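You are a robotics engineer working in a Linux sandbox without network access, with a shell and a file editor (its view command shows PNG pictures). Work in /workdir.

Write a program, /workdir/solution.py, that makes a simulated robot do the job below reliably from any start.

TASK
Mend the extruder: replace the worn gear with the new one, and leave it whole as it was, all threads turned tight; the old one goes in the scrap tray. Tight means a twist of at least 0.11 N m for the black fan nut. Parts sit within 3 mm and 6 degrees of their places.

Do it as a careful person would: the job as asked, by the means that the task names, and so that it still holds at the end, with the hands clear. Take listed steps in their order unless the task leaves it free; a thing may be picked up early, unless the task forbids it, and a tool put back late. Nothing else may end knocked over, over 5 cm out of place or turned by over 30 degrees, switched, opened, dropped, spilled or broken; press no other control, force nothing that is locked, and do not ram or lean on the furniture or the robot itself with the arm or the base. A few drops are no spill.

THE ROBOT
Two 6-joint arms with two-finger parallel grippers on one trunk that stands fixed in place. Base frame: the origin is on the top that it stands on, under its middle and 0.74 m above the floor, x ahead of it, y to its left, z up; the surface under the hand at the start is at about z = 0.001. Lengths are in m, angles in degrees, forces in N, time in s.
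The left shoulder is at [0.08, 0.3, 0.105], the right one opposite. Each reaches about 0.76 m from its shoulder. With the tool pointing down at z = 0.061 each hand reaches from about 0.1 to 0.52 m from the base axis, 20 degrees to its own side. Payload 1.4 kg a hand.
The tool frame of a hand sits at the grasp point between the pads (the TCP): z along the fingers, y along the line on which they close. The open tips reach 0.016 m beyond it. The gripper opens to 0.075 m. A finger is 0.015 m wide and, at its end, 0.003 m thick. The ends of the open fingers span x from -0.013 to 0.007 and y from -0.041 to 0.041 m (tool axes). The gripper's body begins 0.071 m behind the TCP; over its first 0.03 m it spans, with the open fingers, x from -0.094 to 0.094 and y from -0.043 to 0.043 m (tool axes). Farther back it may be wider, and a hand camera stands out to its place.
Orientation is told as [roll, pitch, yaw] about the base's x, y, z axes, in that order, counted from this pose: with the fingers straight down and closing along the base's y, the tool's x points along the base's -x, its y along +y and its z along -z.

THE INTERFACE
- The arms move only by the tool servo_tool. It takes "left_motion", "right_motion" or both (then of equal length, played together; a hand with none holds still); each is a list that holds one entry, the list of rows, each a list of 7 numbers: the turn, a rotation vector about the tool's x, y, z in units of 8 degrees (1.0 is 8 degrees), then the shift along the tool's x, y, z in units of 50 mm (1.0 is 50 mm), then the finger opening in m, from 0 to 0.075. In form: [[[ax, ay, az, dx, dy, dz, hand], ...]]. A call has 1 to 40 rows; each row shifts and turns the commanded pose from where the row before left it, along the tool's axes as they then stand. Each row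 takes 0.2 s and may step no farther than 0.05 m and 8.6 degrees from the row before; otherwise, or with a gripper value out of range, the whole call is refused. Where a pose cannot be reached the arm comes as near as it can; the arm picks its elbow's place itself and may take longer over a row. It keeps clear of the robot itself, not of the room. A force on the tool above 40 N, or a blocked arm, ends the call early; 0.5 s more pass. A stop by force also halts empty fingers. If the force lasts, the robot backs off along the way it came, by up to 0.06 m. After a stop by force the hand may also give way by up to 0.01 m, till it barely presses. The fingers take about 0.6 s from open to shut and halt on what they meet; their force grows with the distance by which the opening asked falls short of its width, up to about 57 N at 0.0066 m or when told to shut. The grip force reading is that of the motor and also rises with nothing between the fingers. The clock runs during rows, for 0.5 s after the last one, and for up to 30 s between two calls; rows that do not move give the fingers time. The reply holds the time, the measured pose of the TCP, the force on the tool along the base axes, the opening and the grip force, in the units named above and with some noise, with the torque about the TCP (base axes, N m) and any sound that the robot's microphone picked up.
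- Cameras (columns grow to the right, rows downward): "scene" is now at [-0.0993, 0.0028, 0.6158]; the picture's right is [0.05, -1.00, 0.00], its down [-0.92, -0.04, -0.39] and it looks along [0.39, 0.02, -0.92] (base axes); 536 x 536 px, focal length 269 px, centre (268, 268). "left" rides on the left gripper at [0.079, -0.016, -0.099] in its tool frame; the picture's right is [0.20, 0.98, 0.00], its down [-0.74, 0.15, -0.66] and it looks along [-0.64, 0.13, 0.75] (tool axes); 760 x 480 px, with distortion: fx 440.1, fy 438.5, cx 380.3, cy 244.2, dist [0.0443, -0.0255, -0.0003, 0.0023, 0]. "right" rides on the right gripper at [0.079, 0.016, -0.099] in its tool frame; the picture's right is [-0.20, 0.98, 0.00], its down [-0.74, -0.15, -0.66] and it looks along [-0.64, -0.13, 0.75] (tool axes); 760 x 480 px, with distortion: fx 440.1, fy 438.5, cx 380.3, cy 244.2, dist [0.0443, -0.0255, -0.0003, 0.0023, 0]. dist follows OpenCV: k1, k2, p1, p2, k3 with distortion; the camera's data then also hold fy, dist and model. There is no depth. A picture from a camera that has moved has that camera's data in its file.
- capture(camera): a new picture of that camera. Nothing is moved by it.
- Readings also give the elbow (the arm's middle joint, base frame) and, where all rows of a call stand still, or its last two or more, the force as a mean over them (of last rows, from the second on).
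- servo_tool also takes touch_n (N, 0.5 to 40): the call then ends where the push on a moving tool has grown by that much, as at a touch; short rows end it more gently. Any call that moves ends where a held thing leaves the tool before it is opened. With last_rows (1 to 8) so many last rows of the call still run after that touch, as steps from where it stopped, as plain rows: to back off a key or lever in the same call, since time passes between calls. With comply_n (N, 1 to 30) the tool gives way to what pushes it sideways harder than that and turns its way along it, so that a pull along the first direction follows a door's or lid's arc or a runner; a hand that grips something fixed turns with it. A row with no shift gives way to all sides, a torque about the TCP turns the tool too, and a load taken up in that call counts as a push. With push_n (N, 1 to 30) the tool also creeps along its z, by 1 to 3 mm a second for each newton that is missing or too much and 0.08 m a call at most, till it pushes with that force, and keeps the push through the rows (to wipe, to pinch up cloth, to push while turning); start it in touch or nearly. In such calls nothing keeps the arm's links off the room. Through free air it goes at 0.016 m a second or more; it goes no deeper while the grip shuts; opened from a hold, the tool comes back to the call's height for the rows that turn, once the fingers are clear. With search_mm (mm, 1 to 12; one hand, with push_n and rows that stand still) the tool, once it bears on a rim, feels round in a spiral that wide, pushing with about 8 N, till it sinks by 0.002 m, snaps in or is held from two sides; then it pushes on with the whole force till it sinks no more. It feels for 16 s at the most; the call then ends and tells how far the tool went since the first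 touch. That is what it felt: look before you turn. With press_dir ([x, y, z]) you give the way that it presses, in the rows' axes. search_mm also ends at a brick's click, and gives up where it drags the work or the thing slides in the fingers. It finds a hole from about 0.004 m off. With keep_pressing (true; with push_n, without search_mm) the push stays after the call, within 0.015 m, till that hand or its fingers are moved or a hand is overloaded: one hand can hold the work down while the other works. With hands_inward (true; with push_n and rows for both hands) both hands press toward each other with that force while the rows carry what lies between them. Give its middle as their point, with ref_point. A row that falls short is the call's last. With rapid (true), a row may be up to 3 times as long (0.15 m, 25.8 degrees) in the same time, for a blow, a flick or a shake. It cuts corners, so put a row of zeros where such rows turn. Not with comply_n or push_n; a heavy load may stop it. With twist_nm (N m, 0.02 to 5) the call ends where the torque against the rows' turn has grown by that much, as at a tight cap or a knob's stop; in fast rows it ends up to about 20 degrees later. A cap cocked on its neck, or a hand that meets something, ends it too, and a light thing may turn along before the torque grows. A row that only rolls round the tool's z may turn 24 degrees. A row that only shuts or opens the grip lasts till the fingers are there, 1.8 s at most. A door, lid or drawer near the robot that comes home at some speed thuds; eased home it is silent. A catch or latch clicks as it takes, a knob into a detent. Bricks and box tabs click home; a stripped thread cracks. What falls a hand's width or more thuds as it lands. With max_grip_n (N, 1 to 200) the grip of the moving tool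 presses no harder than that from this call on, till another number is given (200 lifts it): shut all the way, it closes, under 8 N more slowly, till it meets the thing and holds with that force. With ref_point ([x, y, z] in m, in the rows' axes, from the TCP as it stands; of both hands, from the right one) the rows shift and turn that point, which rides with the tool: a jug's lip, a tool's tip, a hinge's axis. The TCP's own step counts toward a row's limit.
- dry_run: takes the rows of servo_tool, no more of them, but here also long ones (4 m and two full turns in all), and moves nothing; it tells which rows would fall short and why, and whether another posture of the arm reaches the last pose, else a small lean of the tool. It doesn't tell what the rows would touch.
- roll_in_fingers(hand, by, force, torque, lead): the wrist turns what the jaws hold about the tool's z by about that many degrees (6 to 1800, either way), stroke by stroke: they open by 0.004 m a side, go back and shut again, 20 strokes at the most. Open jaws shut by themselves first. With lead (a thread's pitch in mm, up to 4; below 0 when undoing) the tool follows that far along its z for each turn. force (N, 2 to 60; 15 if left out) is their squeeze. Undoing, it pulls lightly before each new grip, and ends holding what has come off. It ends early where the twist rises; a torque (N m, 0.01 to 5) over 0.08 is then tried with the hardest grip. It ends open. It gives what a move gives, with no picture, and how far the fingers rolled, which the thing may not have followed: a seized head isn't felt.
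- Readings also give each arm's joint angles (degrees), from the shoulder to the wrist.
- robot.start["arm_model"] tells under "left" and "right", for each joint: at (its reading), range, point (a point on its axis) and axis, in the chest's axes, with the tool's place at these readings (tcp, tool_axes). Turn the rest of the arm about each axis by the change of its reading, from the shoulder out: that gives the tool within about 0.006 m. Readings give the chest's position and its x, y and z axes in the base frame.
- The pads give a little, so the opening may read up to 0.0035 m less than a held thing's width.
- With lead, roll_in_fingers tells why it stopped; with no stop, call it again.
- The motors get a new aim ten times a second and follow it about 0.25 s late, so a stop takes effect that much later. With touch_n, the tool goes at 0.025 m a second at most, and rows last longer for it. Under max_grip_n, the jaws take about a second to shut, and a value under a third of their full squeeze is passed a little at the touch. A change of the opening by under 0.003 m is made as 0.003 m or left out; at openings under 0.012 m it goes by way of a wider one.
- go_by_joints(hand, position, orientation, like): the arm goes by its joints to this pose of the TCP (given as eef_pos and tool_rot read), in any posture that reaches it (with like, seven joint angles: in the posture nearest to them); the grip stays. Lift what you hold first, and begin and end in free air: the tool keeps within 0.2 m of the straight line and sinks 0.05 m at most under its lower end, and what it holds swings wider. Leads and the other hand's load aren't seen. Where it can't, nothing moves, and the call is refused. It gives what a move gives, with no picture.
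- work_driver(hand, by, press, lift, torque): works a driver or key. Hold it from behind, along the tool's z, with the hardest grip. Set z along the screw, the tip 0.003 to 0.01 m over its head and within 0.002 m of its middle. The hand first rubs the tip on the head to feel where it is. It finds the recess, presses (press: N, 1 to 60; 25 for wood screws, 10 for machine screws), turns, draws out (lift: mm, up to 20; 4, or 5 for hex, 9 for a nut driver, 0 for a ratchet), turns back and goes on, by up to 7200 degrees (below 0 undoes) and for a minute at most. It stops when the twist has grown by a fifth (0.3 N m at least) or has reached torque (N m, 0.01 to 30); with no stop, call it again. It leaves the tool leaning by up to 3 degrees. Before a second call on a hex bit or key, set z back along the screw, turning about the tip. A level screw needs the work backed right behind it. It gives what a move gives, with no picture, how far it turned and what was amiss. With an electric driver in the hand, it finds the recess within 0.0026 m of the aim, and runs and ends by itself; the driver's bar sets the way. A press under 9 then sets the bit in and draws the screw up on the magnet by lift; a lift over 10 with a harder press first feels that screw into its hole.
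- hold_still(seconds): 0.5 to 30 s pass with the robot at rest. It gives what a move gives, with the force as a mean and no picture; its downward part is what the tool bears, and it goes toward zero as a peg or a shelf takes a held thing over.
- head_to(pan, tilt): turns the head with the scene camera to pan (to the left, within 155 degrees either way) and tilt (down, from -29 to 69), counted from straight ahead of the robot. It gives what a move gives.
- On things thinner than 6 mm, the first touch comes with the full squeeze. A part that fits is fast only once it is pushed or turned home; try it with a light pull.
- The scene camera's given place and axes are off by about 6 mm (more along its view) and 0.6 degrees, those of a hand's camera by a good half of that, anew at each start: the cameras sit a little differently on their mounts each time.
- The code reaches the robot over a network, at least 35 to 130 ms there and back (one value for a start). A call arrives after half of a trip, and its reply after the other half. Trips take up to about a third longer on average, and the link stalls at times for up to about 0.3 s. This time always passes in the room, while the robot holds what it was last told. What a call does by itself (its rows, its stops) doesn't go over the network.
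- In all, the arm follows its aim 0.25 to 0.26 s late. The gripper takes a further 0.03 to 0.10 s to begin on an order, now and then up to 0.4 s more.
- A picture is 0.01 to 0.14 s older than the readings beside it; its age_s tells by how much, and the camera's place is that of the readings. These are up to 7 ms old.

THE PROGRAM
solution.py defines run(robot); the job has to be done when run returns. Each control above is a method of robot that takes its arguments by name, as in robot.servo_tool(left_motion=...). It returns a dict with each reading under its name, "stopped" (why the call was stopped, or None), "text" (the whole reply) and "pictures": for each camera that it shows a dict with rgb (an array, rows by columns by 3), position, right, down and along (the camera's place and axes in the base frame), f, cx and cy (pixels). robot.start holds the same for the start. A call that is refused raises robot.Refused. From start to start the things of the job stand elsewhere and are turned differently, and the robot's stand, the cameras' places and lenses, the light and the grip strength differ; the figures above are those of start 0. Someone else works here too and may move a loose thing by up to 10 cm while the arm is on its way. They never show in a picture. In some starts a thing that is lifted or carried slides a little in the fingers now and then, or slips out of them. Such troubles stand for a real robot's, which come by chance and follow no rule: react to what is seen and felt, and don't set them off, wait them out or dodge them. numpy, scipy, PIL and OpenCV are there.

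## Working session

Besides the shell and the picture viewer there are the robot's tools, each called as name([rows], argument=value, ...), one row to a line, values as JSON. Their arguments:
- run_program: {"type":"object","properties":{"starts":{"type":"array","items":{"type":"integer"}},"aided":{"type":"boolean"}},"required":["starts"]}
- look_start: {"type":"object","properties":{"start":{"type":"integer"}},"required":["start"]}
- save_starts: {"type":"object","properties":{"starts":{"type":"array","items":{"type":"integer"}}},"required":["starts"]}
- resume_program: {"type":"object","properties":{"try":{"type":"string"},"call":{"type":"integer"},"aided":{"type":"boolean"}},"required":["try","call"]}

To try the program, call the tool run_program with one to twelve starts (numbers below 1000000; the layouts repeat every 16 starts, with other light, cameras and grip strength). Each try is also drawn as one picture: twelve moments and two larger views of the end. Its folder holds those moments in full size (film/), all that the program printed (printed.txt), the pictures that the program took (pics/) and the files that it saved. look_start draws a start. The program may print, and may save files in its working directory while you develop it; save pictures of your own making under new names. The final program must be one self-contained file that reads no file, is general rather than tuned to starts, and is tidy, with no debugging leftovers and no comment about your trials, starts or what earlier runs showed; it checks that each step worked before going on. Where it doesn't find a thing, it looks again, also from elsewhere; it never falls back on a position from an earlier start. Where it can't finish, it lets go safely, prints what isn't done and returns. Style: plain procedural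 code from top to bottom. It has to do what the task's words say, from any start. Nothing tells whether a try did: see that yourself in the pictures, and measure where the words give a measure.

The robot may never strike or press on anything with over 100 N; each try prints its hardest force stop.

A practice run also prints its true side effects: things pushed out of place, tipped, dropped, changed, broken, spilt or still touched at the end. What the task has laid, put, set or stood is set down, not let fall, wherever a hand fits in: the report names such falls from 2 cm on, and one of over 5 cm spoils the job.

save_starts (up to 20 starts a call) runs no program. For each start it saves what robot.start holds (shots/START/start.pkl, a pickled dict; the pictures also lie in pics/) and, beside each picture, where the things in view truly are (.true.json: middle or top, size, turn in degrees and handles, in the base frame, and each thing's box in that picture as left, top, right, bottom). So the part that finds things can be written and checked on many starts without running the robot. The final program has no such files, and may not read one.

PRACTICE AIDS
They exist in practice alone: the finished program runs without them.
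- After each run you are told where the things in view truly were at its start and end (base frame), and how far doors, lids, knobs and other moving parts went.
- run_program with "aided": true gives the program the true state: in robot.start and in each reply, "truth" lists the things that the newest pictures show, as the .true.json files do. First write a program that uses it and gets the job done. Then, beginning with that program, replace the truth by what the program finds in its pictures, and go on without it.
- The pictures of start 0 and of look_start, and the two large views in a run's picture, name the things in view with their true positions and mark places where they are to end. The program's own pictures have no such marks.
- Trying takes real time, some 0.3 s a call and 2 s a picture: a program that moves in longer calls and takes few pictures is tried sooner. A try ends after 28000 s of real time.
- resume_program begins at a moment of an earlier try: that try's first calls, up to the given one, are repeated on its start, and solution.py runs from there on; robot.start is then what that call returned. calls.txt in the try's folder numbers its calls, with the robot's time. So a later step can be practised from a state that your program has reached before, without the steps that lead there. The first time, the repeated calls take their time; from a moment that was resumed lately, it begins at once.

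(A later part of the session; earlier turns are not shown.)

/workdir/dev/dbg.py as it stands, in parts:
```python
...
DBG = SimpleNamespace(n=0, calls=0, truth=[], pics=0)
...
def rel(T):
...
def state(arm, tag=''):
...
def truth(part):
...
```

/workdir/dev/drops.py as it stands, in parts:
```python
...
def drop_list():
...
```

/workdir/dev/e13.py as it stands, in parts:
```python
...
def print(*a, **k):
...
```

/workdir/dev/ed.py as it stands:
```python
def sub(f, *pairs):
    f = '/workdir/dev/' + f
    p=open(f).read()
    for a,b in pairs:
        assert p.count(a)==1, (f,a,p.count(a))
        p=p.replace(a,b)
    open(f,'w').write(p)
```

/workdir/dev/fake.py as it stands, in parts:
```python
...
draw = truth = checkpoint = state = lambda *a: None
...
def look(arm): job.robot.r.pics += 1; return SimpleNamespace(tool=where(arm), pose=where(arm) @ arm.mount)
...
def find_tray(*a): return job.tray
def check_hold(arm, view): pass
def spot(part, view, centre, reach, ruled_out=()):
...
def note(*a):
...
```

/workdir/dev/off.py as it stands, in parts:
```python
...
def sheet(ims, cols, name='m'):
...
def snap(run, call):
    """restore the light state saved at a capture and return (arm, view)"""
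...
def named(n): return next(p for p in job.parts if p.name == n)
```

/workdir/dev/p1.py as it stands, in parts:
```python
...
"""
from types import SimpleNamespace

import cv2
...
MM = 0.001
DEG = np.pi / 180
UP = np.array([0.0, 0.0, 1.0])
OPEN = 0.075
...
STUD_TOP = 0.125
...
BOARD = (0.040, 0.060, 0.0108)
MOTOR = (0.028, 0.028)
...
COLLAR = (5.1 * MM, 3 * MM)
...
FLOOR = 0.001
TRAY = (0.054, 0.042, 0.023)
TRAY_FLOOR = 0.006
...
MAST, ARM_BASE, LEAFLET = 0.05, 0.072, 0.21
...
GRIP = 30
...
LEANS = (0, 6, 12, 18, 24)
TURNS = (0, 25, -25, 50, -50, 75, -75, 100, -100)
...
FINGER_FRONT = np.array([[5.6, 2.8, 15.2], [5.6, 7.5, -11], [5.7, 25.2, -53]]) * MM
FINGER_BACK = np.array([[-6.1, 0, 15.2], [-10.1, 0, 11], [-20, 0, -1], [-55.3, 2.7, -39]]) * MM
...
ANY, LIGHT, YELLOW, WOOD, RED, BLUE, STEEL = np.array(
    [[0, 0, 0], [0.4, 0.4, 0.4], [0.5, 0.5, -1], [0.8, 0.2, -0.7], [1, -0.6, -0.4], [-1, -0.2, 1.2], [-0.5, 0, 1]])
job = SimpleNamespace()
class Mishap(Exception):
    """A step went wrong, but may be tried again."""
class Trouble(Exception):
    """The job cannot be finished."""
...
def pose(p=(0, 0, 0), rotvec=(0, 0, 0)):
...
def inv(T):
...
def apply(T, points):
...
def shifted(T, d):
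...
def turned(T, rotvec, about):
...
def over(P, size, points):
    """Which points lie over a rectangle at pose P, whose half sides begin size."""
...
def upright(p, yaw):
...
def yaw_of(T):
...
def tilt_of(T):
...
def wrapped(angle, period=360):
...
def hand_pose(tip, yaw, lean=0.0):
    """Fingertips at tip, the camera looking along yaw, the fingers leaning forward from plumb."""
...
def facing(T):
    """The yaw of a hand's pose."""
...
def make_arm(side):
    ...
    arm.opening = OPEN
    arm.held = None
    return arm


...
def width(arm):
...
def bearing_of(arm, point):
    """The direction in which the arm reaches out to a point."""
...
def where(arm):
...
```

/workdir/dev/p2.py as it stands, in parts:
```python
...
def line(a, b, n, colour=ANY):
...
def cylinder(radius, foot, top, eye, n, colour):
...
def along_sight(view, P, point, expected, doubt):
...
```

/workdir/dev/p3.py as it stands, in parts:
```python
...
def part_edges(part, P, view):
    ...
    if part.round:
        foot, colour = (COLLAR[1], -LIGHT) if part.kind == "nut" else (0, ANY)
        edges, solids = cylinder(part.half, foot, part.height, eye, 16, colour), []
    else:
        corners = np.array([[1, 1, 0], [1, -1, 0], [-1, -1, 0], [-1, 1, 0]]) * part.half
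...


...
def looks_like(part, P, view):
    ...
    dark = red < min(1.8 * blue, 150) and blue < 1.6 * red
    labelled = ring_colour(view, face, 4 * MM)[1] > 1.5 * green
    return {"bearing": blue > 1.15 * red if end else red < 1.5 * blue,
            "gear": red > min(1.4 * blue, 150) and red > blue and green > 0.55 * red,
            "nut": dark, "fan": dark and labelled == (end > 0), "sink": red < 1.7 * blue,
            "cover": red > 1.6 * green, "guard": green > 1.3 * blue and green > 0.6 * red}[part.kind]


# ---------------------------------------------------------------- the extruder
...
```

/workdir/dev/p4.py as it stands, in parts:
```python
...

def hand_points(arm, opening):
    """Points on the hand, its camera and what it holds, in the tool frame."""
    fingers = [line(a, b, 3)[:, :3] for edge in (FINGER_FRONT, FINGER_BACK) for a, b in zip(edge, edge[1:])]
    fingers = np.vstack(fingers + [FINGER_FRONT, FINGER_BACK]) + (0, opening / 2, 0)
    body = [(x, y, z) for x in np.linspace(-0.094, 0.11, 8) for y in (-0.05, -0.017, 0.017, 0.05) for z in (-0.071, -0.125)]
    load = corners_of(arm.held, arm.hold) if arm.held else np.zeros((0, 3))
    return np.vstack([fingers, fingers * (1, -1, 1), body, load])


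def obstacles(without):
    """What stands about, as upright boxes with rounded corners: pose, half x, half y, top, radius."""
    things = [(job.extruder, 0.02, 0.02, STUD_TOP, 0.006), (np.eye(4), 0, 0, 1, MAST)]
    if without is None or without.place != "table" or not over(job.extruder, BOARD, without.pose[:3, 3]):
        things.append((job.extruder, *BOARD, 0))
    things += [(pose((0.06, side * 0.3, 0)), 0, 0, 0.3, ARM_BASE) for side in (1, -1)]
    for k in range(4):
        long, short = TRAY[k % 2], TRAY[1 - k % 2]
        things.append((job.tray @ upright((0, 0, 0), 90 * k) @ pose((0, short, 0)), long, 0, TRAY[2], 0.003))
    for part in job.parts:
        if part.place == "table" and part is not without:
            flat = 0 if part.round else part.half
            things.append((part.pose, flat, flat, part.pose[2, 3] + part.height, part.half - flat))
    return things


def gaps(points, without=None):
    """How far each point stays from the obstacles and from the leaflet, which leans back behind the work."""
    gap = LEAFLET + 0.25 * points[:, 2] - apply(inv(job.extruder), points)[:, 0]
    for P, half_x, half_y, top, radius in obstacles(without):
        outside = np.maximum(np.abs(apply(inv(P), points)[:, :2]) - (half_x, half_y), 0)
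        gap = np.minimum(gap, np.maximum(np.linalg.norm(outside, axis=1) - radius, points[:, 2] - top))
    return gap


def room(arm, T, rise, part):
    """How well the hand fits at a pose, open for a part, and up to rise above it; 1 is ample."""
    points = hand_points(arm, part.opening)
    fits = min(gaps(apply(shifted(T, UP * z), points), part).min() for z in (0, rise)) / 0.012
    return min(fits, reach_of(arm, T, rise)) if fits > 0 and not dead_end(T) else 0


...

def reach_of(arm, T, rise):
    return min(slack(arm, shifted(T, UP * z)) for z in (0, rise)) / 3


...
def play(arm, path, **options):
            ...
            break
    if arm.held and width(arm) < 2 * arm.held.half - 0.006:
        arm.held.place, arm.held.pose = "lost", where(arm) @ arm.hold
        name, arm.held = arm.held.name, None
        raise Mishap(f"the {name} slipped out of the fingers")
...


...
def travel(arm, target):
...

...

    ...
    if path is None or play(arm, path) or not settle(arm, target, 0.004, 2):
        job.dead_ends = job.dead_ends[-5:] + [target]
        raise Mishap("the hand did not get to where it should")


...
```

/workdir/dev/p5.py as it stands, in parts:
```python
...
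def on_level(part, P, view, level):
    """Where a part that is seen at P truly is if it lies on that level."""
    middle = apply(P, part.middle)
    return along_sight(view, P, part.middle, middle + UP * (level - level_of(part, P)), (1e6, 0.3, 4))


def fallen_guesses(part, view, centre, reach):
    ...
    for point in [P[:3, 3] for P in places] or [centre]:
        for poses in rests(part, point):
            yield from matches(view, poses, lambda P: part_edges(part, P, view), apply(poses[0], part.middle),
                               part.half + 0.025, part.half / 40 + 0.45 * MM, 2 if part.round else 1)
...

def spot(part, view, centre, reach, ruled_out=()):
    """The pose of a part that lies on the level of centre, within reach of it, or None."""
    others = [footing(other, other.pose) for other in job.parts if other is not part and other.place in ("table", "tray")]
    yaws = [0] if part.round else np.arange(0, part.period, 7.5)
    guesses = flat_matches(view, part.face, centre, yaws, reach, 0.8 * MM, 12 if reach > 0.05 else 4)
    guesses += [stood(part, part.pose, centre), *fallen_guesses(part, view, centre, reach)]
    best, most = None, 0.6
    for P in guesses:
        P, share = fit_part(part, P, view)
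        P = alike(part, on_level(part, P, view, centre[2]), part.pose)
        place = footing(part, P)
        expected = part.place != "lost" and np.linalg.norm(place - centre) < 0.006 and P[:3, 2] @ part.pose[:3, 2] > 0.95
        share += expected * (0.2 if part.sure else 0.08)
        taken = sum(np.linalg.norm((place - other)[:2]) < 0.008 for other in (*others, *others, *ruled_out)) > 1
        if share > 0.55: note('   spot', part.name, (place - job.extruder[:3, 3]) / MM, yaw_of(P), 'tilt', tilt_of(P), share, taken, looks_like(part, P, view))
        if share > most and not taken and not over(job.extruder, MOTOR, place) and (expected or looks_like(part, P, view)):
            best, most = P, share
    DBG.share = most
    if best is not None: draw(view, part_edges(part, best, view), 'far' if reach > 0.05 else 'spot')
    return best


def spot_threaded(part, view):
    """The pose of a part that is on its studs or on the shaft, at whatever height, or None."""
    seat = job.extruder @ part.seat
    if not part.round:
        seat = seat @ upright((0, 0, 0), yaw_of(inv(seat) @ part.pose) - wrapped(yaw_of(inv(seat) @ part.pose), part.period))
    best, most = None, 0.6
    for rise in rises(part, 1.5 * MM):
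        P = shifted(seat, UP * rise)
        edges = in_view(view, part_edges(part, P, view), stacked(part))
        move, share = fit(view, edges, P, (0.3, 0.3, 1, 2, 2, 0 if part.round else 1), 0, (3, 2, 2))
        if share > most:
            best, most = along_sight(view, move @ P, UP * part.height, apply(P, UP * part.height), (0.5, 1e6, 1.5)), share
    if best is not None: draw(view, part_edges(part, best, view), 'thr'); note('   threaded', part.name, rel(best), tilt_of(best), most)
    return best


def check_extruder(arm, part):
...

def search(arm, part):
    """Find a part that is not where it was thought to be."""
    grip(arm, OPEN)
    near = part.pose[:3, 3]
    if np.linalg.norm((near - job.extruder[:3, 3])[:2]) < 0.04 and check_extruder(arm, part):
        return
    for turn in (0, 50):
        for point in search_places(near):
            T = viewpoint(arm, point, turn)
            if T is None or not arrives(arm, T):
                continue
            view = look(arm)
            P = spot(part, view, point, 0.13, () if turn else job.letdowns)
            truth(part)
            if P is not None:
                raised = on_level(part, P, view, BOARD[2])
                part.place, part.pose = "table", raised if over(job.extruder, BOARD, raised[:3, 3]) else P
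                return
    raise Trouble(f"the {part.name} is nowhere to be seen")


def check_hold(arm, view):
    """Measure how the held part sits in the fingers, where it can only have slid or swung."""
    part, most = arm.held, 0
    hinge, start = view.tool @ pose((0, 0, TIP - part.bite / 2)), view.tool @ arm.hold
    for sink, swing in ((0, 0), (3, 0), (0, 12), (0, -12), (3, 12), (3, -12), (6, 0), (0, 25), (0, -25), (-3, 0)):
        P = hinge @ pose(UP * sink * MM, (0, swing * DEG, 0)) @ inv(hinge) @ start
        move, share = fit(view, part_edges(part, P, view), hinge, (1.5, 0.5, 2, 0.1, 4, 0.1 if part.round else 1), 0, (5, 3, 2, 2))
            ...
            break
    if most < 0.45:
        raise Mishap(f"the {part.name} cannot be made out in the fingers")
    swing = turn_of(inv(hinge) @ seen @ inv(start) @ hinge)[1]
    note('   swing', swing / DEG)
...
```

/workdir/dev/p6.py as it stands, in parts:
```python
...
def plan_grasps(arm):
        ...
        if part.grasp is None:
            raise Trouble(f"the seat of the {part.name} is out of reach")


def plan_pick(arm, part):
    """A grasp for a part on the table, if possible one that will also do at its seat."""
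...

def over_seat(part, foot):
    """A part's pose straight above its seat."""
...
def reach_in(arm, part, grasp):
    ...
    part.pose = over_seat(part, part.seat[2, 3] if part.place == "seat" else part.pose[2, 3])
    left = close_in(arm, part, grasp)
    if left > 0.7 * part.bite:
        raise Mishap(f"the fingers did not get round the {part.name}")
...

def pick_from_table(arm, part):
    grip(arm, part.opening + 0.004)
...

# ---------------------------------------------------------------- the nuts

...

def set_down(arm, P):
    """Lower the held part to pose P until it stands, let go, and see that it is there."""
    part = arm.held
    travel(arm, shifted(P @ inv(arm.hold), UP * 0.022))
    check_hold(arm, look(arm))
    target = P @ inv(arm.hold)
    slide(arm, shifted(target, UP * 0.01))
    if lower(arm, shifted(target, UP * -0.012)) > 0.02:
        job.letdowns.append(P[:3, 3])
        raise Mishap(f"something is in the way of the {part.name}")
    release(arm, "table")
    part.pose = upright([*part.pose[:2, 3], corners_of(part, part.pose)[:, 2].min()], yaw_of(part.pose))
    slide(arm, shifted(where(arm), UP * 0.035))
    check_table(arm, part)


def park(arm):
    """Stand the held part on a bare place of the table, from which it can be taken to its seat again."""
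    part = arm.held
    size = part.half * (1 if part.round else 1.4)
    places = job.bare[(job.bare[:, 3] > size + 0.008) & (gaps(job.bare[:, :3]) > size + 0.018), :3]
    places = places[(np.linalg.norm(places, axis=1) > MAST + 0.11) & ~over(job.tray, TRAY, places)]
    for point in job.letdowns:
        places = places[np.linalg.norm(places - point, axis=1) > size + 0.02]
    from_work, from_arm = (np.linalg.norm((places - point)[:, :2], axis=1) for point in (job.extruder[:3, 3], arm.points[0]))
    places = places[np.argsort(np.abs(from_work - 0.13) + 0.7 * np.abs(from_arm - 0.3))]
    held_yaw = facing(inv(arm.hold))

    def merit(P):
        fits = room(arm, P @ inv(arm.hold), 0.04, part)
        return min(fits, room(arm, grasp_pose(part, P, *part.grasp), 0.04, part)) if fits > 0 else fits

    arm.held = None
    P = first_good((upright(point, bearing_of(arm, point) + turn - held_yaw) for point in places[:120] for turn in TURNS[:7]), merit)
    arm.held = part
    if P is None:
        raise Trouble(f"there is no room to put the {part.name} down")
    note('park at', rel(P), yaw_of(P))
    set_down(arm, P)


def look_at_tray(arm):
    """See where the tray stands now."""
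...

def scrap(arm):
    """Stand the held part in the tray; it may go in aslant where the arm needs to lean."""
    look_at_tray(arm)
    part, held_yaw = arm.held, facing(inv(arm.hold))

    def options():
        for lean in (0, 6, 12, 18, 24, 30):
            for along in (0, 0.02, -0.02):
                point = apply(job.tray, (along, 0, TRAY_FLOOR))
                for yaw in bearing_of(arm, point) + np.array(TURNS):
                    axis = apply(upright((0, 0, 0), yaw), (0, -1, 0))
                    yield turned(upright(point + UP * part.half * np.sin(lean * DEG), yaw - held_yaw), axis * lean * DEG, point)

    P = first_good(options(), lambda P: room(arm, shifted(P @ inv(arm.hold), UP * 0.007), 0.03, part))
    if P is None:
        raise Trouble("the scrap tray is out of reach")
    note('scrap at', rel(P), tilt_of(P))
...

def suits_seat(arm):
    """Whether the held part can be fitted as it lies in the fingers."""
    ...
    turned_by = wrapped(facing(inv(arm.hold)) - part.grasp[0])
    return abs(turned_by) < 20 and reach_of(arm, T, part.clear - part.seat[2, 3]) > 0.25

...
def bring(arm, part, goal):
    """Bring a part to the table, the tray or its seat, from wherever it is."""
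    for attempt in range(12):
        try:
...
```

View /workdir/pics/m.png

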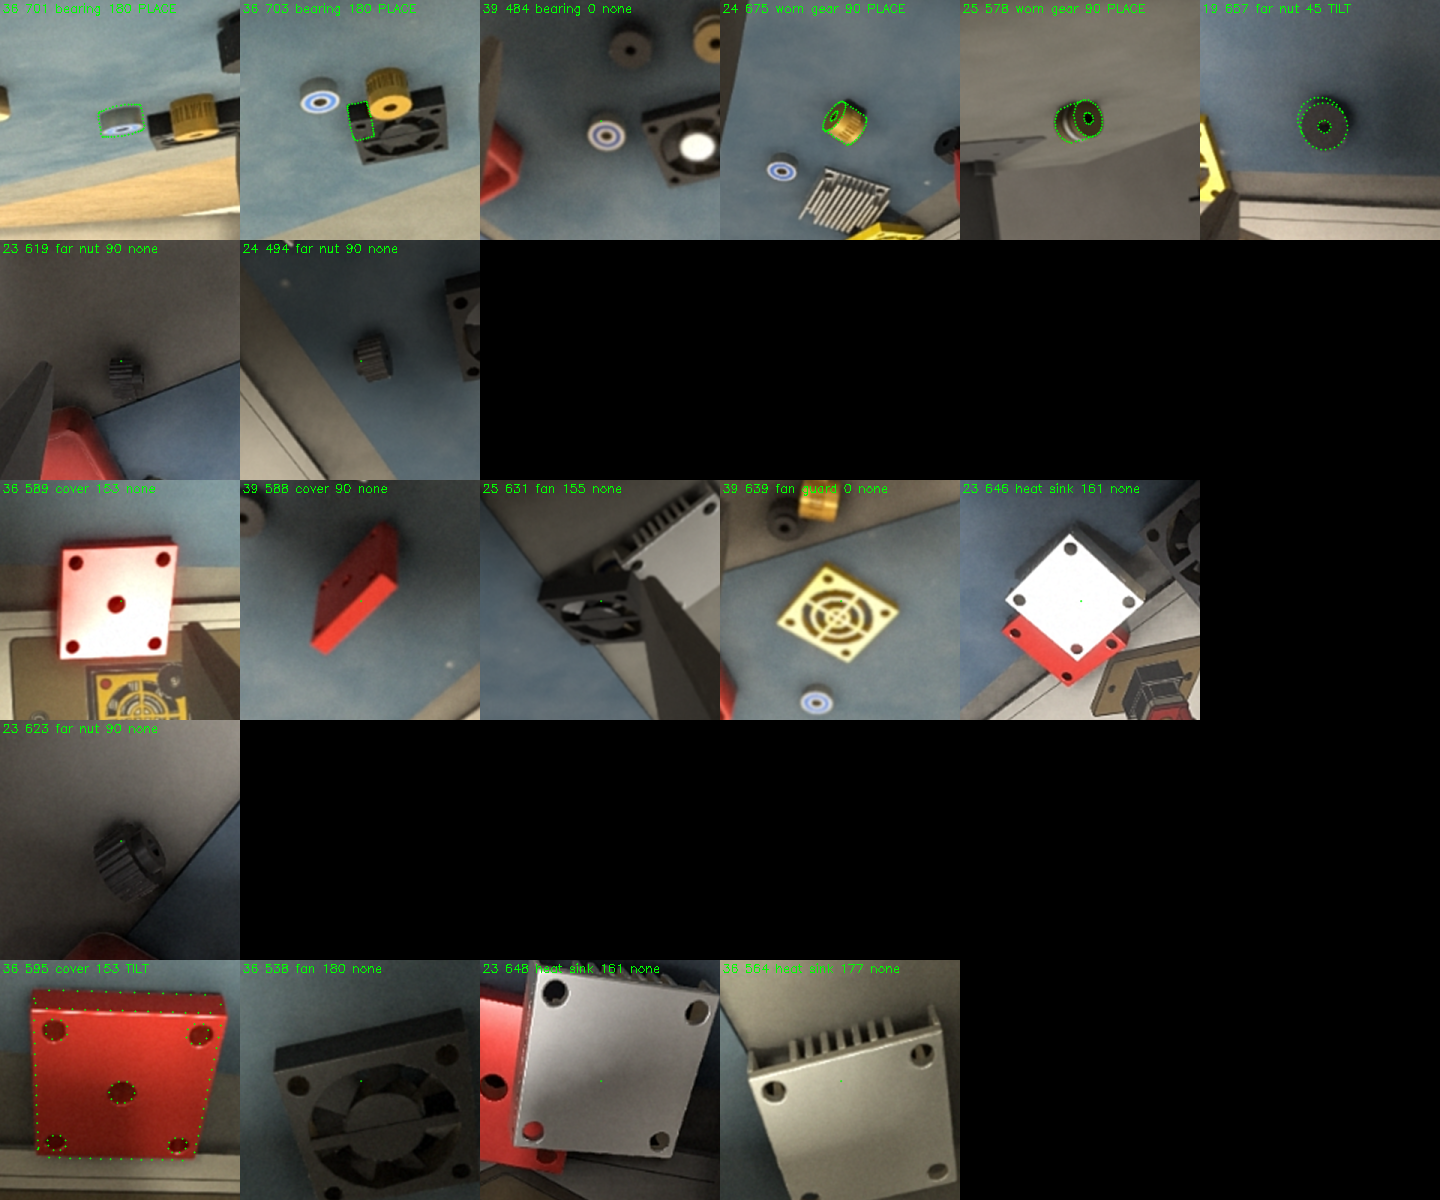

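```bash
cd /workdir/dev; cat > _t.py <<'E'
from drops import *
import off
off.draw = lambda *a: None
ims = []
for run, call, name, close, c, yaw, tilt in drop_list():
    if (run[9:], call) in (('36', 595), ('36', 538), ('36', 564), ('23', 648), ('23', 623)):
        arm, view = snap(run, call); part = named(name); part.place = 'lost'
        true = c + job.extruder[:3, 3]; point = true * (1, 1, 0) + UP * FLOOR
        print(run, call, name, c, yaw, tilt, 'eye', (view.pose[:3, 3] - true) / MM)
        for dz in (-8, -4, 0, 4, 8):
            out = [fit_part(part, P, view) for P in fallen_guesses(part, view, point + UP * dz * MM, .04)]
            P, s = max(out, key=lambda o: o[1]); print('  ', dz, '%.2f' % s, 'tilt %.0f level %.1f' % (tilt_of(P), level_of(part, P) / MM), np.array([o[1] for o in out]))
        ims.append(cv2.resize(view.rgb, None, fx=.6, fy=.6))
sheet(ims, 3)
E
python3 _t.py
```

```text
014_start23 623 far nut [-0.14 -0.16  0.01] 160.0 90.0 eye [-50.26  80.72 143.07]
   -8 0.51 tilt 0 level -9.2 [0.51 0.43 0.43 0.46 0.41 0.46 0.4  0.42]
   -4 0.50 tilt 90 level -5.7 [0.49 0.4  0.35 0.41 0.5  0.5  0.37 0.34]
   0 0.49 tilt 90 level 0.3 [0.43 0.35 0.39 0.35 0.41 0.49 0.43 0.42]
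   4 0.49 tilt 180 level 3.8 [0.4  0.46 0.35 0.33 0.34 0.46 0.41 0.49]
   8 0.51 tilt 0 level 9.3 [0.51 0.47 0.31 0.45 0.39 0.45 0.33 0.48]
014_start23 648 heat sink [0.17 0.12 0.02] -95.0 161.0 eye [-95.25 -15.85 132.89]
   -8 0.50 tilt 156 level -6.0 [0.3  0.41 0.39 0.46 0.5  0.39 0.45]
   -4 0.57 tilt 166 level -2.7 [0.37 0.43 0.42 0.45 0.52 0.57 0.44]
   0 0.58 tilt 166 level -2.6 [0.36 0.39 0.38 0.43 0.51 0.58 0.43]
   4 0.73 tilt 162 level -0.3 [0.39 0.36 0.3  0.34 0.51 0.73 0.44]
   8 0.49 tilt 163 level 4.4 [0.4  0.47 0.28 0.36 0.4  0.49 0.47]
014_start36 538 fan [-0.05  0.18  0.01] -21.0 180.0 eye [-47.55 -83.48 139.76]
   -8 0.42 tilt 165 level -9.1 [0.35 0.24 0.3  0.32 0.3  0.42 0.41]
   -4 0.44 tilt 180 level -1.8 [0.36 0.32 0.38 0.39 0.39 0.43 0.44]
   0 0.46 tilt 180 level 1.2 [0.31 0.31 0.28 0.36 0.38 0.44 0.46]
   4 0.77 tilt 180 level 14.1 [0.4  0.6  0.34 0.24 0.35 0.77 0.52]
   8 0.78 tilt 180 level 14.2 [0.39 0.6  0.33 0.3  0.29 0.78 0.78]
014_start36 564 heat sink [-0.14  0.18  0.01] -10.0 177.0 eye [-31.32 -89.48 139.49]
   -8 0.44 tilt 159 level -17.3 [0.31 0.33 0.37 0.3  0.41 0.44 0.39]
   -4 0.44 tilt 180 level -3.5 [0.35 0.37 0.3  0.23 0.42 0.44 0.44]
   0 0.46 tilt 180 level 9.6 [0.31 0.29 0.22 0.27 0.41 0.46 0.35]
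   4 0.45 tilt 162 level 6.4 [0.35 0.29 0.29 0.37 0.45 0.41 0.35]
   8 0.74 tilt 180 level 13.2 [0.42 0.23 0.28 0.3  0.45 0.73 0.74]
014_start36 595 cover [ 0.19 -0.12  0.01] -86.0 153.0 eye [-93.93 -18.92 133.33]
   -8 0.79 tilt 0 level 5.3 [0.64 0.79 0.31 0.22]
   -4 0.84 tilt 0 level 5.5 [0.84 0.76 0.25 0.28]
   0 0.83 tilt 0 level 5.5 [0.83 0.74 0.25 0.2 ]
   4 0.84 tilt 0 level 5.5 [0.84 0.4  0.31 0.25]
   8 0.85 tilt 0 level 5.6 [0.82 0.85 0.44 0.29]
```

View /workdir/pics/m.png

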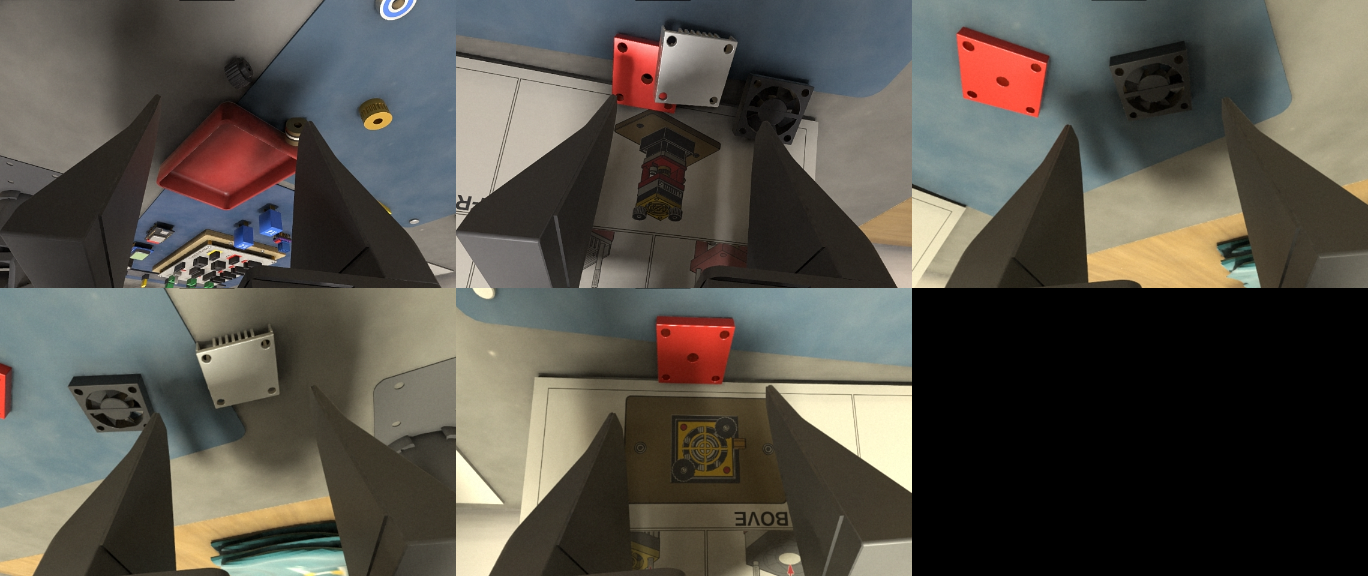

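```bash
cd /workdir/dev; cat > _e.py <<'E'
from ed import sub
sub('p3.py', ('''        foot, colour = (COLLAR[1], -LIGHT) if part.kind == "nut" else (0, ANY)
        edges, solids = cylinder(part.half, foot, part.height, eye, 16, colour), []
''', '''        foot, colour = COLLAR[1] * (part.kind == "nut"), -LIGHT if part.kind == "nut" and tilt_of(P) < 45 else ANY
        edges = cylinder(part.half, foot, part.height, eye, 16, colour)
'''),
('''    labelled = ring_colour(view, face, 4 * MM)[1] > 1.5 * green
    return {"bearing": blue > 1.15 * red if end else red < 1.5 * blue,
            "gear": red > min(1.4 * blue, 150) and red > blue and green > 0.55 * red,
            "nut": dark, "fan": dark and labelled == (end > 0), "sink": red < 1.7 * blue,
            "cover": red > 1.6 * green, "guard": green > 1.3 * blue and green > 0.6 * red}[part.kind]
''', '''    labelled = ring_colour(view, face, 4 * MM)[1] > 1.5 * green
    shining = red > 220 and red > blue + 15
    return {"bearing": blue > 1.1 * red if end else red < 1.5 * blue and green > 75,
            "gear": red > min(1.4 * blue, 150) and red > blue and green > 0.55 * red,
            "nut": dark, "fan": dark and labelled == (end > 0), "sink": red < 1.7 * blue,
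            "cover": red > 1.6 * green or shining, "guard": green > 1.3 * blue and green > 0.6 * red or shining}[part.kind]
'''))
sub('p5.py', ('''    """Where a part that is seen at P truly is if it lies on that level."""
    middle = apply(P, part.middle)
    return along_sight(view, P, part.middle, middle + UP * (level - level_of(part, P)), (1e6, 0.3, 4))
''', '''    """Where a part that is seen at P truly is if it lies on that level, or near it unless that is sure."""
    expected = apply(P, part.middle) + UP * (level - level_of(part, P))
    return along_sight(view, P, part.middle, expected, (1e6, 0.3 if part.sure else 3, 6 if part.round else 2.5))
'''),
('''        for poses in rests(part, point):
            yield from''', '''        for poses in [*rests(part, point), *(() if part.round else rests(part, point + UP * 0.009))]:
            yield from'''),
('''        share += expected * (0.2 if part.sure else 0.08)
        taken = sum(np.linalg.norm((place - other)[:2]) < 0.008 for other in (*others, *others, *ruled_out)) > 1
''', '''        apart = [(np.linalg.norm(place[:2] - apply(other.pose, other.middle)[:2]), other) for other in others]
        share += expected * (0.2 if part.sure else 0.08) - 0.15 * any(gap < 1.2 * other.half for gap, other in apart)
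        taken = any(gap < 0.012 and other.round == part.round for gap, other in apart)
        taken |= sum(np.linalg.norm((place - point)[:2]) < 0.01 for point in ruled_out) > 1
'''),
('others = [footing(other, other.pose) for other in job.parts', 'others = [other for other in job.parts'),
('np.linalg.norm(place - centre) < 0.006', 'np.linalg.norm((place - centre)[:2]) < 0.008'))
E
python3 _e.py; (python3 t14.py gear,bearing,nut close c;  python3 t14.py gear,bearing,nut far a; python3 t14.py cover,sink,fan,guard close d) > /tmp/a.txt & python3 t14.py cover,sink,fan,guard far b > /tmp/b.txt; wait; cat /tmp/a.txt /tmp/b.txt | grep -E "none|TILT|PLACE"
```

```text
39 bearing 0: 484 TILT 0.64 d5 t90 1s | 486 ok 0.80 d7 t0 1s | 488 ok 0.88 d6 t0 1s | 
25 worn gear 90: 574 ok 0.88 d12 t90 1s | 576 ok 0.76 d15 t90 1s | 578 PLACE 0.81 d18 t90 1s | 
19 far nut 45: 657 TILT 0.77 d10 t30 1s | 659 ok 0.72 d7 t42 1s | 661 ok 0.75 d9 t43 1s | 
 {'ok': 87, 'TILT': 2, 'PLACE': 1}
36 cover 153: 595 TILT 0.87 d2 t0 1s | 
23 heat sink 161: 648 none 0.60 2s | 
 {'ok': 26, 'TILT': 1, 'none': 1}
36 cover 153: 589 none 0.60 3s | 591 ok 0.86 d2 t27 3s | 593 ok 0.76 d2 t29 3s | 
39 cover 90: 584 ok 0.71 d6 t90 3s | 586 ok 0.86 d6 t90 3s | 588 none 0.60 3s | 
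25 fan 155: 629 ok 0.77 d5 t155 4s | 631 none 0.60 4s | 633 ok 0.81 d4 t155 4s | 
39 fan guard 0: 637 ok 0.75 d6 t0 3s | 639 none 0.60 3s | 641 ok 0.68 d5 t0 3s | 
 {'ok': 83, 'none': 4}
```

```bash
cd /workdir/dev; cat > _e.py <<'E'
from ed import sub
def between_marks(f, a, b, new):
    s = open(f).read(); i = s.index(a); j = s.index(b, i)
    open(f, 'w').write(s[:i] + new + s[j:])
sub('p3.py', ('"bearing": blue > 1.1 * red if end', '"bearing": blue > red if end'))
sub('p1.py', ('    arm.held = None\n    return arm', '    arm.held = None\n    arm.hold_seen = False\n    return arm'))
between_marks('p4.py', 'def hand_points(', 'def gaps(', '''def hand_points(arm, opening):
    """Points on the hand, its camera and what it holds, in the tool frame."""
    fingers = [line(a, b, 3)[:, :3] for edge in (FINGER_FRONT, FINGER_BACK) for a, b in zip(edge, edge[1:])]
    fingers = np.vstack(fingers + [FINGER_FRONT, FINGER_BACK]) + (0, opening / 2, 0)
    body = [(x, y, z) for z, front in ((-0.071, 0.094), (-0.095, 0.112), (-0.125, 0.112))
            for x in np.linspace(-0.094, front, 8) for y in (-0.05, -0.017, 0.017, 0.05)]
    load = corners_of(arm.held, arm.hold) if arm.held else np.zeros((0, 3))
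    return np.vstack([fingers, fingers * (1, -1, 1), body, load])


def finger_level(T):
    """The height of the fingers' lowest corner."""
    return apply(T, np.r_[FINGER_FRONT, FINGER_BACK] + UP * 1.7 * MM)[:, 2].min()


def grounded(T):
    """Whether the gripper's body comes too near the table."""
    return apply(T, [(-0.094, 0, -0.071), (0.094, 0, -0.071)])[:, 2].min() < FLOOR + 0.008


def obstacles(without):
    """What stands about, as upright boxes with rounded corners: pose, half x, half y, top, radius.

    A part that is to be picked up is left out, and so is what it lies on.
    """
    things = [(job.extruder, *BOARD, 0), (np.eye(4), 0, 0, 1, MAST)]
    if without is None or without.place != "astray":
        things.append((job.extruder, 0.02, 0.02, STUD_TOP, 0.006))
    else:
        things += [(job.extruder @ pose((x, y, 0)), *((*size, top, 0) if len(size) > 1 else (0, 0, top, *size)))
                   for x, y, _, top, *size in extruder_solids(stacked())]
    things += [(pose((0.06, side * 0.3, 0)), 0, 0, 0.3, ARM_BASE) for side in (1, -1)]
    for k in range(4):
        long, short = TRAY[k % 2], TRAY[1 - k % 2]
        things.append((job.tray @ upright((0, 0, 0), 90 * k) @ pose((0, short, 0)), long, 0, TRAY[2], 0.003))
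    for part in job.parts:
        if part.place == "table" and part is not without:
            P = upright(footing(part, part.pose), facing(part.pose))
            half_x, half_y, top = np.abs(corners_of(part, inv(P) @ part.pose)).max(0)
            things.append((P, *np.maximum((half_x, half_y), 0.008) - 0.008 * part.round, P[2, 3] + top, 0.008 * part.round))
    level = level_of(without, without.pose) if without is not None and without.place != "hand" else 0
    return [thing for thing in things if thing[3] > level + 0.004]


''')
sub('p4.py', ('''    points = hand_points(arm, part.opening)
    fits = min(''', '''    if grounded(T) or dead_end(T):
        return 0
    points = hand_points(arm, part.opening)
    fits = min('''), ('if fits > 0 and not dead_end(T) else 0\n', 'if fits > 0 else 0\n'),
 ('''def reach_of(''', '''def avoid(T):
    job.dead_ends = job.dead_ends[-5:] + [T]


def reach_of('''),
 ('        job.dead_ends = job.dead_ends[-5:] + [target]\n', '        avoid(target)\n'),
 ('width(arm) < 2 * arm.held.half - 0.006:\n        arm.held.place, arm.held.pose = "lost", where(arm) @ arm.hold\n', 'width(arm) < arm.span - 0.005:\n        arm.held.place, arm.held.pose, arm.held.sure = "lost", where(arm) @ arm.hold, False\n'))

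between_marks('p5.py', 'def spot(', 'def spot_threaded(', '''def spot(part, view, centre, reach, ruled_out=()):
    """The pose of a part that lies on about the level of centre, within reach of it, or None."""
    others = [other for other in job.parts if other is not part
              and (other.place in ("table", "tray") or other.kind == part.kind == "nut" and other.place != "lost")]
    yaws = [0] if part.round else np.arange(0, part.period, 7.5)
    guesses = flat_matches(view, part.face, centre, yaws, reach, 0.8 * MM, 12 if reach > 0.05 else 4)
    guesses += [stood(part, part.pose, centre), *fallen_guesses(part, view, centre, reach)]
    on_top = centre[2] > 0.04
    best, most = None, 0.68 if on_top and part.place == "lost" else 0.6
    for guess in guesses:
        seen, share = fit_part(part, guess, view)
        P = on_level(part, seen, view, BOARD[2])
        if on_top or part.place != "lost" or not over(job.extruder, BOARD, footing(part, P)):
            P = on_level(part, seen, view, centre[2])
        P, place = alike(part, P, part.pose), footing(part, P)
        expected = part.place != "lost" and np.linalg.norm((place - centre)[:2]) < 0.008 and P[:3, 2] @ part.pose[:3, 2] > 0.95
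        apart = [(np.linalg.norm((place - footing(other, other.pose))[:2]), other) for other in others]
        share += expected * (0.2 if part.sure else 0.08) - 0.15 * any(gap < 1.2 * other.half for gap, other in apart)
        taken = any(gap < 0.012 and other.round == part.round for gap, other in apart)
        taken |= sum(np.linalg.norm((place - point)[:2]) < 0.01 for point in ruled_out) > 1
        x, y, _ = apply(inv(job.extruder), place)
        possible = np.hypot(x, y) < (0.04 if on_top else 0.36) and x < LEAFLET and (on_top or not over(job.extruder, MOTOR, place))
        if share > 0.55: note('   spot', part.name, (place - job.extruder[:3, 3]) / MM, yaw_of(P), 'tilt', tilt_of(P), share, taken, possible, looks_like(part, P, view))
        if share > most and possible and not taken and (expected or looks_like(part, P, view)):
            best, most = P, share
    if best is not None: draw(view, part_edges(part, best, view), 'far' if reach > 0.05 else 'spot'); DBG.share = most; note('  SPOT', part.name, (footing(part, best) - job.extruder[:3, 3]) / MM, 'tilt', tilt_of(best), most)
    return best


def take_note(part, P, view):
    """Note a part's pose, and whether it lies on the table, in the tray or astray on top of the extruder."""
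    place = footing(part, P)
    red, green, _ = ring_colour(view, pose(place), 1.4 * part.half + 0.006)
    in_tray = over(job.tray, TRAY, place) and red > 1.4 * green
    part.place, part.pose = "astray" if place[2] > 0.04 else "tray" if in_tray else "table", P


''')
between_marks('p5.py', 'def search(', 'def check_hold(', '''def search(arm, part):
    """Find a part that is not where it was thought to be: on the table, in the tray or on the extruder."""
    grip(arm, OPEN)
    near, part.sure = part.pose[:3, 3], False
    if np.linalg.norm((near - job.extruder[:3, 3])[:2]) < 0.04 and check_extruder(arm, part):
        return
    top = max([0.055] + [P[2, 3] + other.height for other, P in stacked() if not other.round])
    heights = [apply(job.extruder, UP * level) for level in np.arange(top, max(part.mouth, top) + 0.002, 0.018)]
    for turn in (0, 50, -50):
        looks = [(viewpoint(arm, point, turn), [point], 0.13) for point in search_places(near)]
        looks.insert(5, (overlook(arm, 0.15, turn, 8), heights, 0.06))
        for T, centres, reach in looks:
            if T is not None and arrives(arm, T):
                view = look(arm)
                truth(part)
                for centre in centres:
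                    P = spot(part, view, centre, reach, job.letdowns if turn >= 0 else ())
                    if P is not None:
                        return take_note(part, P, view)
    raise Trouble(f"the {part.name} is nowhere to be seen")


''')
sub('p5.py', ('''    if most < 0.45:
        raise Mishap(f"the {part.name} cannot be made out in the fingers")
''', '''    arm.hold_seen = most > 0.45
    if not arm.hold_seen:
        note('HOLD NOT SEEN', most)
        return
'''))

between_marks('p6.py', 'def plan_pick(', 'def over_seat(', '''def upright_grasps(arm, part, P):
    """Hand poses round a part that stands upright: those that will also do at its seat, and others."""
    ahead = bearing_of(arm, P[:3, 3]) - yaw_of(P)
    yaws = ahead + np.array(TURNS) if part.round else part.grasp[0] + np.array([0, 90, -90, 180])
    return ((grasp_pose(part, P, yaw, lean) for lean in part.leans for yaw in (yaws if part.round else yaws[:1])),
            (grasp_pose(part, P, yaw, lean) for lean in (*LEANS, 32, 40) for yaw in yaws))


def slanting_grasp(part, P, yaw, lean):
    """The hand's pose for holding a part that lies anyhow; a plate is taken near the edge that faces the hand."""
    T = hand_pose((0, 0, 0), yaw, lean)
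    toward_hand = np.clip(-(inv(P) @ T)[:2, 2] / 0.6, -1, 1)
    T = shifted(T, apply(P, (*toward_hand * max(part.half - 0.009, 0), part.height / 2)) + T[:3, 2] * 0.0035)
    return shifted(T, UP * max(level_of(part, P) + 0.002 - finger_level(T), 0))


def fallen_grasps(arm, part, P):
    """Hand poses round a fallen part: those with which it can be set down a quarter turn nearer upright, and others."""
    if not part.round:
        yaws = [np.arctan2(y, x) / DEG + turn for x, y, z in P[:3, :3].T if abs(z) < 0.4 for turn in (90, -90)]
    elif tilt_of(P) < 170:
        yaws = np.arctan2(P[1, 2], P[0, 2]) / DEG + np.array([0, 180, 90, -90])
    else:
        yaws = bearing_of(arm, P[:3, 3]) + np.array(TURNS)

    def askew(T):
        angle = tilt_of(inv(P @ part.flip) @ T)
        return round(min(angle, 180 - angle) if part.reversible else angle)

    poses = [slanting_grasp(part, P, yaw, lean) for lean in (0, -12, 12, -24, 24, -34, 34, -40, 40, -48, 48) for yaw in yaws]
    return sorted((T for T in poses if askew(T) < (57 if tilt_of(P) < 120 else 143)), key=askew), poses


def grasps_of(arm, part, P):
    return (upright_grasps if tilt_of(P) < 3 else fallen_grasps)(arm, part, P)


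def plan_pick(arm, part):
    """The hand's pose for picking up a loose part; in a tight spot, the fingers may be stopped short of it."""
    for short in (0, 0.008, 0.016):
        for options in grasps_of(arm, part, part.pose):
            best = first_good(options, lambda T: room(arm, shifted(T, UP * short), 0.035, part))
            if best is not None:
                return best
    job.dead_ends.clear()
    give_up_place(part, f"the fingers cannot get at the {part.name}")


def give_up_place(part, reason):
    job.letdowns.append(footing(part, part.pose))
    part.place = "lost"
    raise Mishap(reason)


def check_table(arm, part):
    """Look at a loose part from close by, and correct its pose."""
    view = look(arm)
    P = spot(part, view, footing(part, part.pose), 0.04)
    truth(part)
    if P is None:
        give_up_place(part, f"the {part.name} is not where it was")
    take_note(part, P, view)


def close_in(arm, part, target, deeper=0.0):
    """Lower the open fingers round a part to a pose, or deeper; returns the height that is left."""
    above = shifted(target, UP * (corners_of(part, part.pose)[:, 2].max() + 0.005 - finger_level(target)))
    slide(arm, above)
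    settle(arm, above, 0.8 * MM, 2)
    return lower(arm, shifted(target, UP * -deeper))


def take_hold(arm, part, force=GRIP):
    """Shut the fingers on a part, across it or end to end."""
    across = abs((inv(where(arm)) @ part.pose)[1, 2]) < 0.7
    grip(arm, 0.0, force)
    arm.span = width(arm)
    if abs(arm.span - (2 * part.half if across else part.height) + MM) > 3 * MM:
        grip(arm, part.opening)
        raise Mishap(f"the fingers missed the {part.name}")


def carry(arm, part):
    """From now on the part rides in the fingers, which have squared and centred it."""
    hold = inv(where(arm)) @ part.pose
    side = hold[1, :3] * (1, 1, 0) if part.round and abs(hold[1, 2]) < 0.7 else hold[1, :3] * (abs(hold[1, :3]) == abs(hold[1, :3]).max())
    hold = turned(hold, np.cross(hold[:3, :3] @ side, (0, 1, 0)) / np.linalg.norm(side), apply(hold, part.middle))
    hold[1, 3] -= apply(hold, part.middle)[1]
    if part.round:
        hold = hold @ upright((0, 0, 0), facing(inv(hold)) - part.grasp[0])
    arm.held, arm.hold, arm.hold_seen, part.place = part, hold, False, "hand"


def release(arm, place):
    part, arm.held = arm.held, None
    part.place, part.pose = place, where(arm) @ arm.hold
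    grip(arm, part.opening)


''')
sub('p6.py', ('''            raise Trouble(f"the seat of the {part.name} is out of reach")
''', '''            raise Trouble(f"the seat of the {part.name} is out of reach")
        yaw, best = part.grasp
        part.leans = [lean for lean in sorted(LEANS, key=lambda lean: abs(lean - best)) if seat_merit(arm, part, yaw, lean) > 0.5] or [best]
'''),
('    left = close_in(arm, part, grasp)\n', '    left = close_in(arm, part, grasp_pose(part, part.pose, *grasp))\n'),
('''    return abs(turned_by) < 20 and reach_of(''', '''    return arm.hold_seen and abs(turned_by) < 20 and tilt_of(arm.hold) > 150 and reach_of('''),
('''    check_hold(arm, view)


def thread_on''', '''    check_hold(arm, view)
    if not arm.hold_seen:
        raise Mishap(f"the {arm.held.name} cannot be made out in the fingers")


def thread_on'''),
('for attempt in range(12):', 'for attempt in range(20):'))
between_marks('p6.py', 'def pick_from_table(', '# ---------------------------------------------------------------- the nuts', '''def get_round(arm, part, grasp):
    """Put the open fingers round a loose part; where it lies flat, they first feel for the table beside it."""
    level = level_of(part, part.pose)
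    gap = finger_level(part.pose @ grasp) - level
    if abs(lean_of(part.pose)) > 1 or gap > 0.015 or part.place == "astray":
        close_in(arm, part, part.pose @ grasp)
        return
    close_in(arm, part, part.pose @ grasp, gap + 0.009)
    felt = finger_level(where(arm))
    note('level', felt / MM, 'believed', level / MM)
    if felt > level + 0.009:
        raise Mishap(f"the fingers did not get round the {part.name}")
    before = part.pose = shifted(part.pose, UP * (felt - level))
    part.sure = True
    check_table(arm, part)
    if steps(before, part.pose, 0.006) > 2:
        raise Mishap(f"the {part.name} lies otherwise than it seemed")
    slide(arm, part.pose @ grasp)
    settle(arm, part.pose @ grasp, 0.8 * MM, 2)


def pick_from_table(arm, part):
    grip(arm, part.opening + 0.004)
    for _ in range(3):
        T = plan_pick(arm, part)
        grasp, believed = inv(part.pose) @ T, part.pose
        note('PICK', part.name, part.place, 'tilt', tilt_of(part.pose), 'hand', wrapped(facing(T) - bearing_of(arm, T[:3, 3])), np.arcsin(T[2, 0]) / DEG)
        try:
            travel(arm, shifted(T, UP * 0.035))
            check_table(arm, part)
            if steps(believed, part.pose, 0.008) < 1:
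                get_round(arm, part, grasp)
                state(arm, 'round ' + part.name)
                take_hold(arm, part)
                break
        except Mishap:
            avoid(T)
            raise
    else:
        avoid(T)
        raise Mishap(f"the {part.name} looks different each time")
    rise = max(0.012, part.clear - level_of(part, part.pose)) if part.place == "astray" else 0.012
    carry(arm, part)
    slide(arm, shifted(where(arm), UP * rise), touch_n=15)
    if tilt_of(part.pose) < 3:
        check_hold(arm, look(arm))


def pick_from_extruder(arm, part):
    if part.kind == "nut":
        unscrew(arm, part)
    else:
        reach_in(arm, part, part.grasp)
        take_hold(arm, part)
    carry(arm, part)
    free = shifted(where(arm), UP * max(part.mouth + 0.003 - foot_of(arm), 0))
    stopped = slide(arm, free, 0.005)
    if not stopped and part.kind not in ("nut", "gear"):
        # A nudge sideways, just above the shaft or the studs, strips off the next part if it clings.
        slide(arm, free @ pose((0, 0.004, 0)), 0.002)
        slide(arm, free)
    if stopped or draw_out(arm, part, foot_of(arm)):
        raise Mishap(f"the {part.name} does not come off")
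    check_hold(arm, look(arm))


''')
between_marks('p6.py', 'def set_down(', 'def look_at_tray(', '''def set_down(arm, P):
    """Lower the held part to pose P until it stands, let go, and see where it is."""
    part = arm.held
    travel(arm, shifted(P @ inv(arm.hold), UP * 0.022))
    if arm.hold_seen:
        check_hold(arm, look(arm))
        slide(arm, shifted(P @ inv(arm.hold), UP * 0.01))
    if lower(arm, shifted(P @ inv(arm.hold), UP * -0.012)) > (0.02 if arm.hold_seen else 0.028):
        job.letdowns.append(footing(part, P))
        raise Mishap(f"something is in the way of the {part.name}")
    part.sure = arm.hold_seen and tilt_of(P) < 15
    release(arm, "table" if part.sure else "lost")
    part.pose = stood(part, flattened(part.pose, np.zeros(3)), footing(part, part.pose))
    slide(arm, shifted(where(arm), UP * 0.035))
    if part.sure:
        check_table(arm, part)
    else:
        search(arm, part)


def ways_down(arm):
    """Poses at the origin in which the held part may be let go, the hand at yaw 0; the most upright come first."""
    part, ways = arm.held, []
    for lean in range(-54, 55, 2):
        P = hand_pose((0, 0, 0), 0, lean) @ arm.hold
        quarters, askew = round(tilt_of(P) / 90) % (2 if part.reversible else 4), abs(lean_of(P))
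        P = stood(part, flattened(P, np.zeros(3)) if askew < 2 else P, np.zeros(3))
        if askew < (5 if quarters == 1 and not part.round else 18) and not grounded(shifted(P @ inv(arm.hold), UP * FLOOR)):
            ways.append((quarters, round(askew), abs(lean), P))
    return [way[-1] for way in sorted(ways, key=lambda way: way[:3])]


def park(arm):
    """Stand the held part on a bare place of the table, as upright as the hand allows and ready to be taken again."""
    part = arm.held
    size = part.half * (1 if part.round else 1.4)
    places = job.bare[(job.bare[:, 3] > size + 0.008) & (gaps(job.bare[:, :3]) > size + 0.018), :3]
    places = places[(np.linalg.norm(places, axis=1) > MAST + 0.11) & ~over(job.tray, TRAY, places)]
    for point in job.letdowns:
        places = places[np.linalg.norm(places - point, axis=1) > size + 0.02]
    from_work, from_arm = (np.linalg.norm((places - point)[:, :2], axis=1) for point in (job.extruder[:3, 3], arm.points[0]))
    places = places[np.argsort(np.abs(from_work - 0.13) + 0.7 * np.abs(from_arm - 0.3))]
    places = places[:120] if arm.hold_seen else places[::5][:120]

    def merit(P):
        fits = room(arm, P @ inv(arm.hold), 0.04, part)
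        if fits <= 0.25:
            return 0
        P = stood(part, flattened(P, np.zeros(3)), footing(part, P))
        again = grasps_of(arm, part, alike(part, P, P))[0]
        return min(fits, max([0.3] + [room(arm, T, 0.04, part) for T in islice(again, 2 if tilt_of(P) < 3 else 8)]))

    ways, arm.held, P = ways_down(arm), None, None
    while ways and P is None:
        way = ways.pop(0)
        P = first_good((upright(point, bearing_of(arm, point) + turn) @ way for point in places for turn in TURNS), merit)
    arm.held = part
    if P is None:
        raise Trouble(f"there is no room to put the {part.name} down")
    note('park at', rel(P), yaw_of(P), 'tilt', tilt_of(P), 'hand', wrapped(facing(P @ inv(arm.hold)) - bearing_of(arm, P[:3, 3])), np.arcsin((P @ inv(arm.hold))[2, 0]) / DEG)
    set_down(arm, P)


''')
between_marks('p6.py', 'def scrap(', 'def suits_seat(', '''def scrap(arm):
    """Put the held part in the tray; it goes in aslant where the arm cannot stand it upright."""
    look_at_tray(arm)
    part = arm.held
    ways = [hand_pose((0, 0, 0), 0, lean) @ arm.hold for lean in range(0, 37, 6)]
    points = apply(job.tray, [(along, 0, TRAY_FLOOR) for along in (0, 0.02, -0.02)])
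    options = (stood(part, upright(point, bearing_of(arm, point) + turn) @ way, point)
               for way in sorted(ways, key=lambda way: abs(lean_of(way))) for point in points for turn in TURNS)
    P = first_good(options, lambda P: room(arm, shifted(P @ inv(arm.hold), UP * 0.007), 0.03, part))
    if P is None:
        raise Trouble("the scrap tray is out of reach")
    note('scrap at', rel(P), tilt_of(P))
    set_down(arm, P)


''')
sub('p1.py', ('from types import SimpleNamespace\n', 'from itertools import islice\nfrom types import SimpleNamespace\n'))
E
python3 _e.py && sed -i 's/^def check_hold(arm, view): pass/def check_hold(arm, view): arm.hold_seen = True/' fake.py && time python3 fake.py "(0,4,7)"
```

```text
The extruder is mended.
0
   left
   sim 523s cpu 17s calls 261 pics 93 slack 2.6
   [(-55, 0), (-55, 0), (-50, 0), (0, 6), (0, 6), (0, 6), (0, 6), (5, 6), (5, 6), ('tray', 0)]
   [(0, 130), (50, 150), (-70, 110), (-70, -110), (90, 190), (10, -130), (-90, -20)]
The extruder is mended.
4
   right
   sim 542s cpu 16s calls 265 pics 90 slack 2.7
   [(-55, 0), (-55, 0), (-50, 0), (0, 6), (0, 6), (0, 6), (0, 6), (108, 6), (108, 6), ('tray', 0)]
   [(10, -110), (50, -110), (-50, -120), (100, -80), (-80, 100), (-170, -60), (-150, -10), (-90, 0)]
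The extruder is mended.
7
   left
   sim 491s cpu 15s calls 253 pics 86 slack 4.3
   [(-55, 0), (-55, 0), (-50, 0), (0, 0), (0, 0), (0, 0), (0, 0), (32, 0), (32, 0), ('tray', 0)]
   [(-70, -110), (50, 120), (-10, -130), (-10, 130), (50, 180), (70, -110), (80, 100)]
real	0m49.400s
user	0m48.634s
sys	0m0.208s
```

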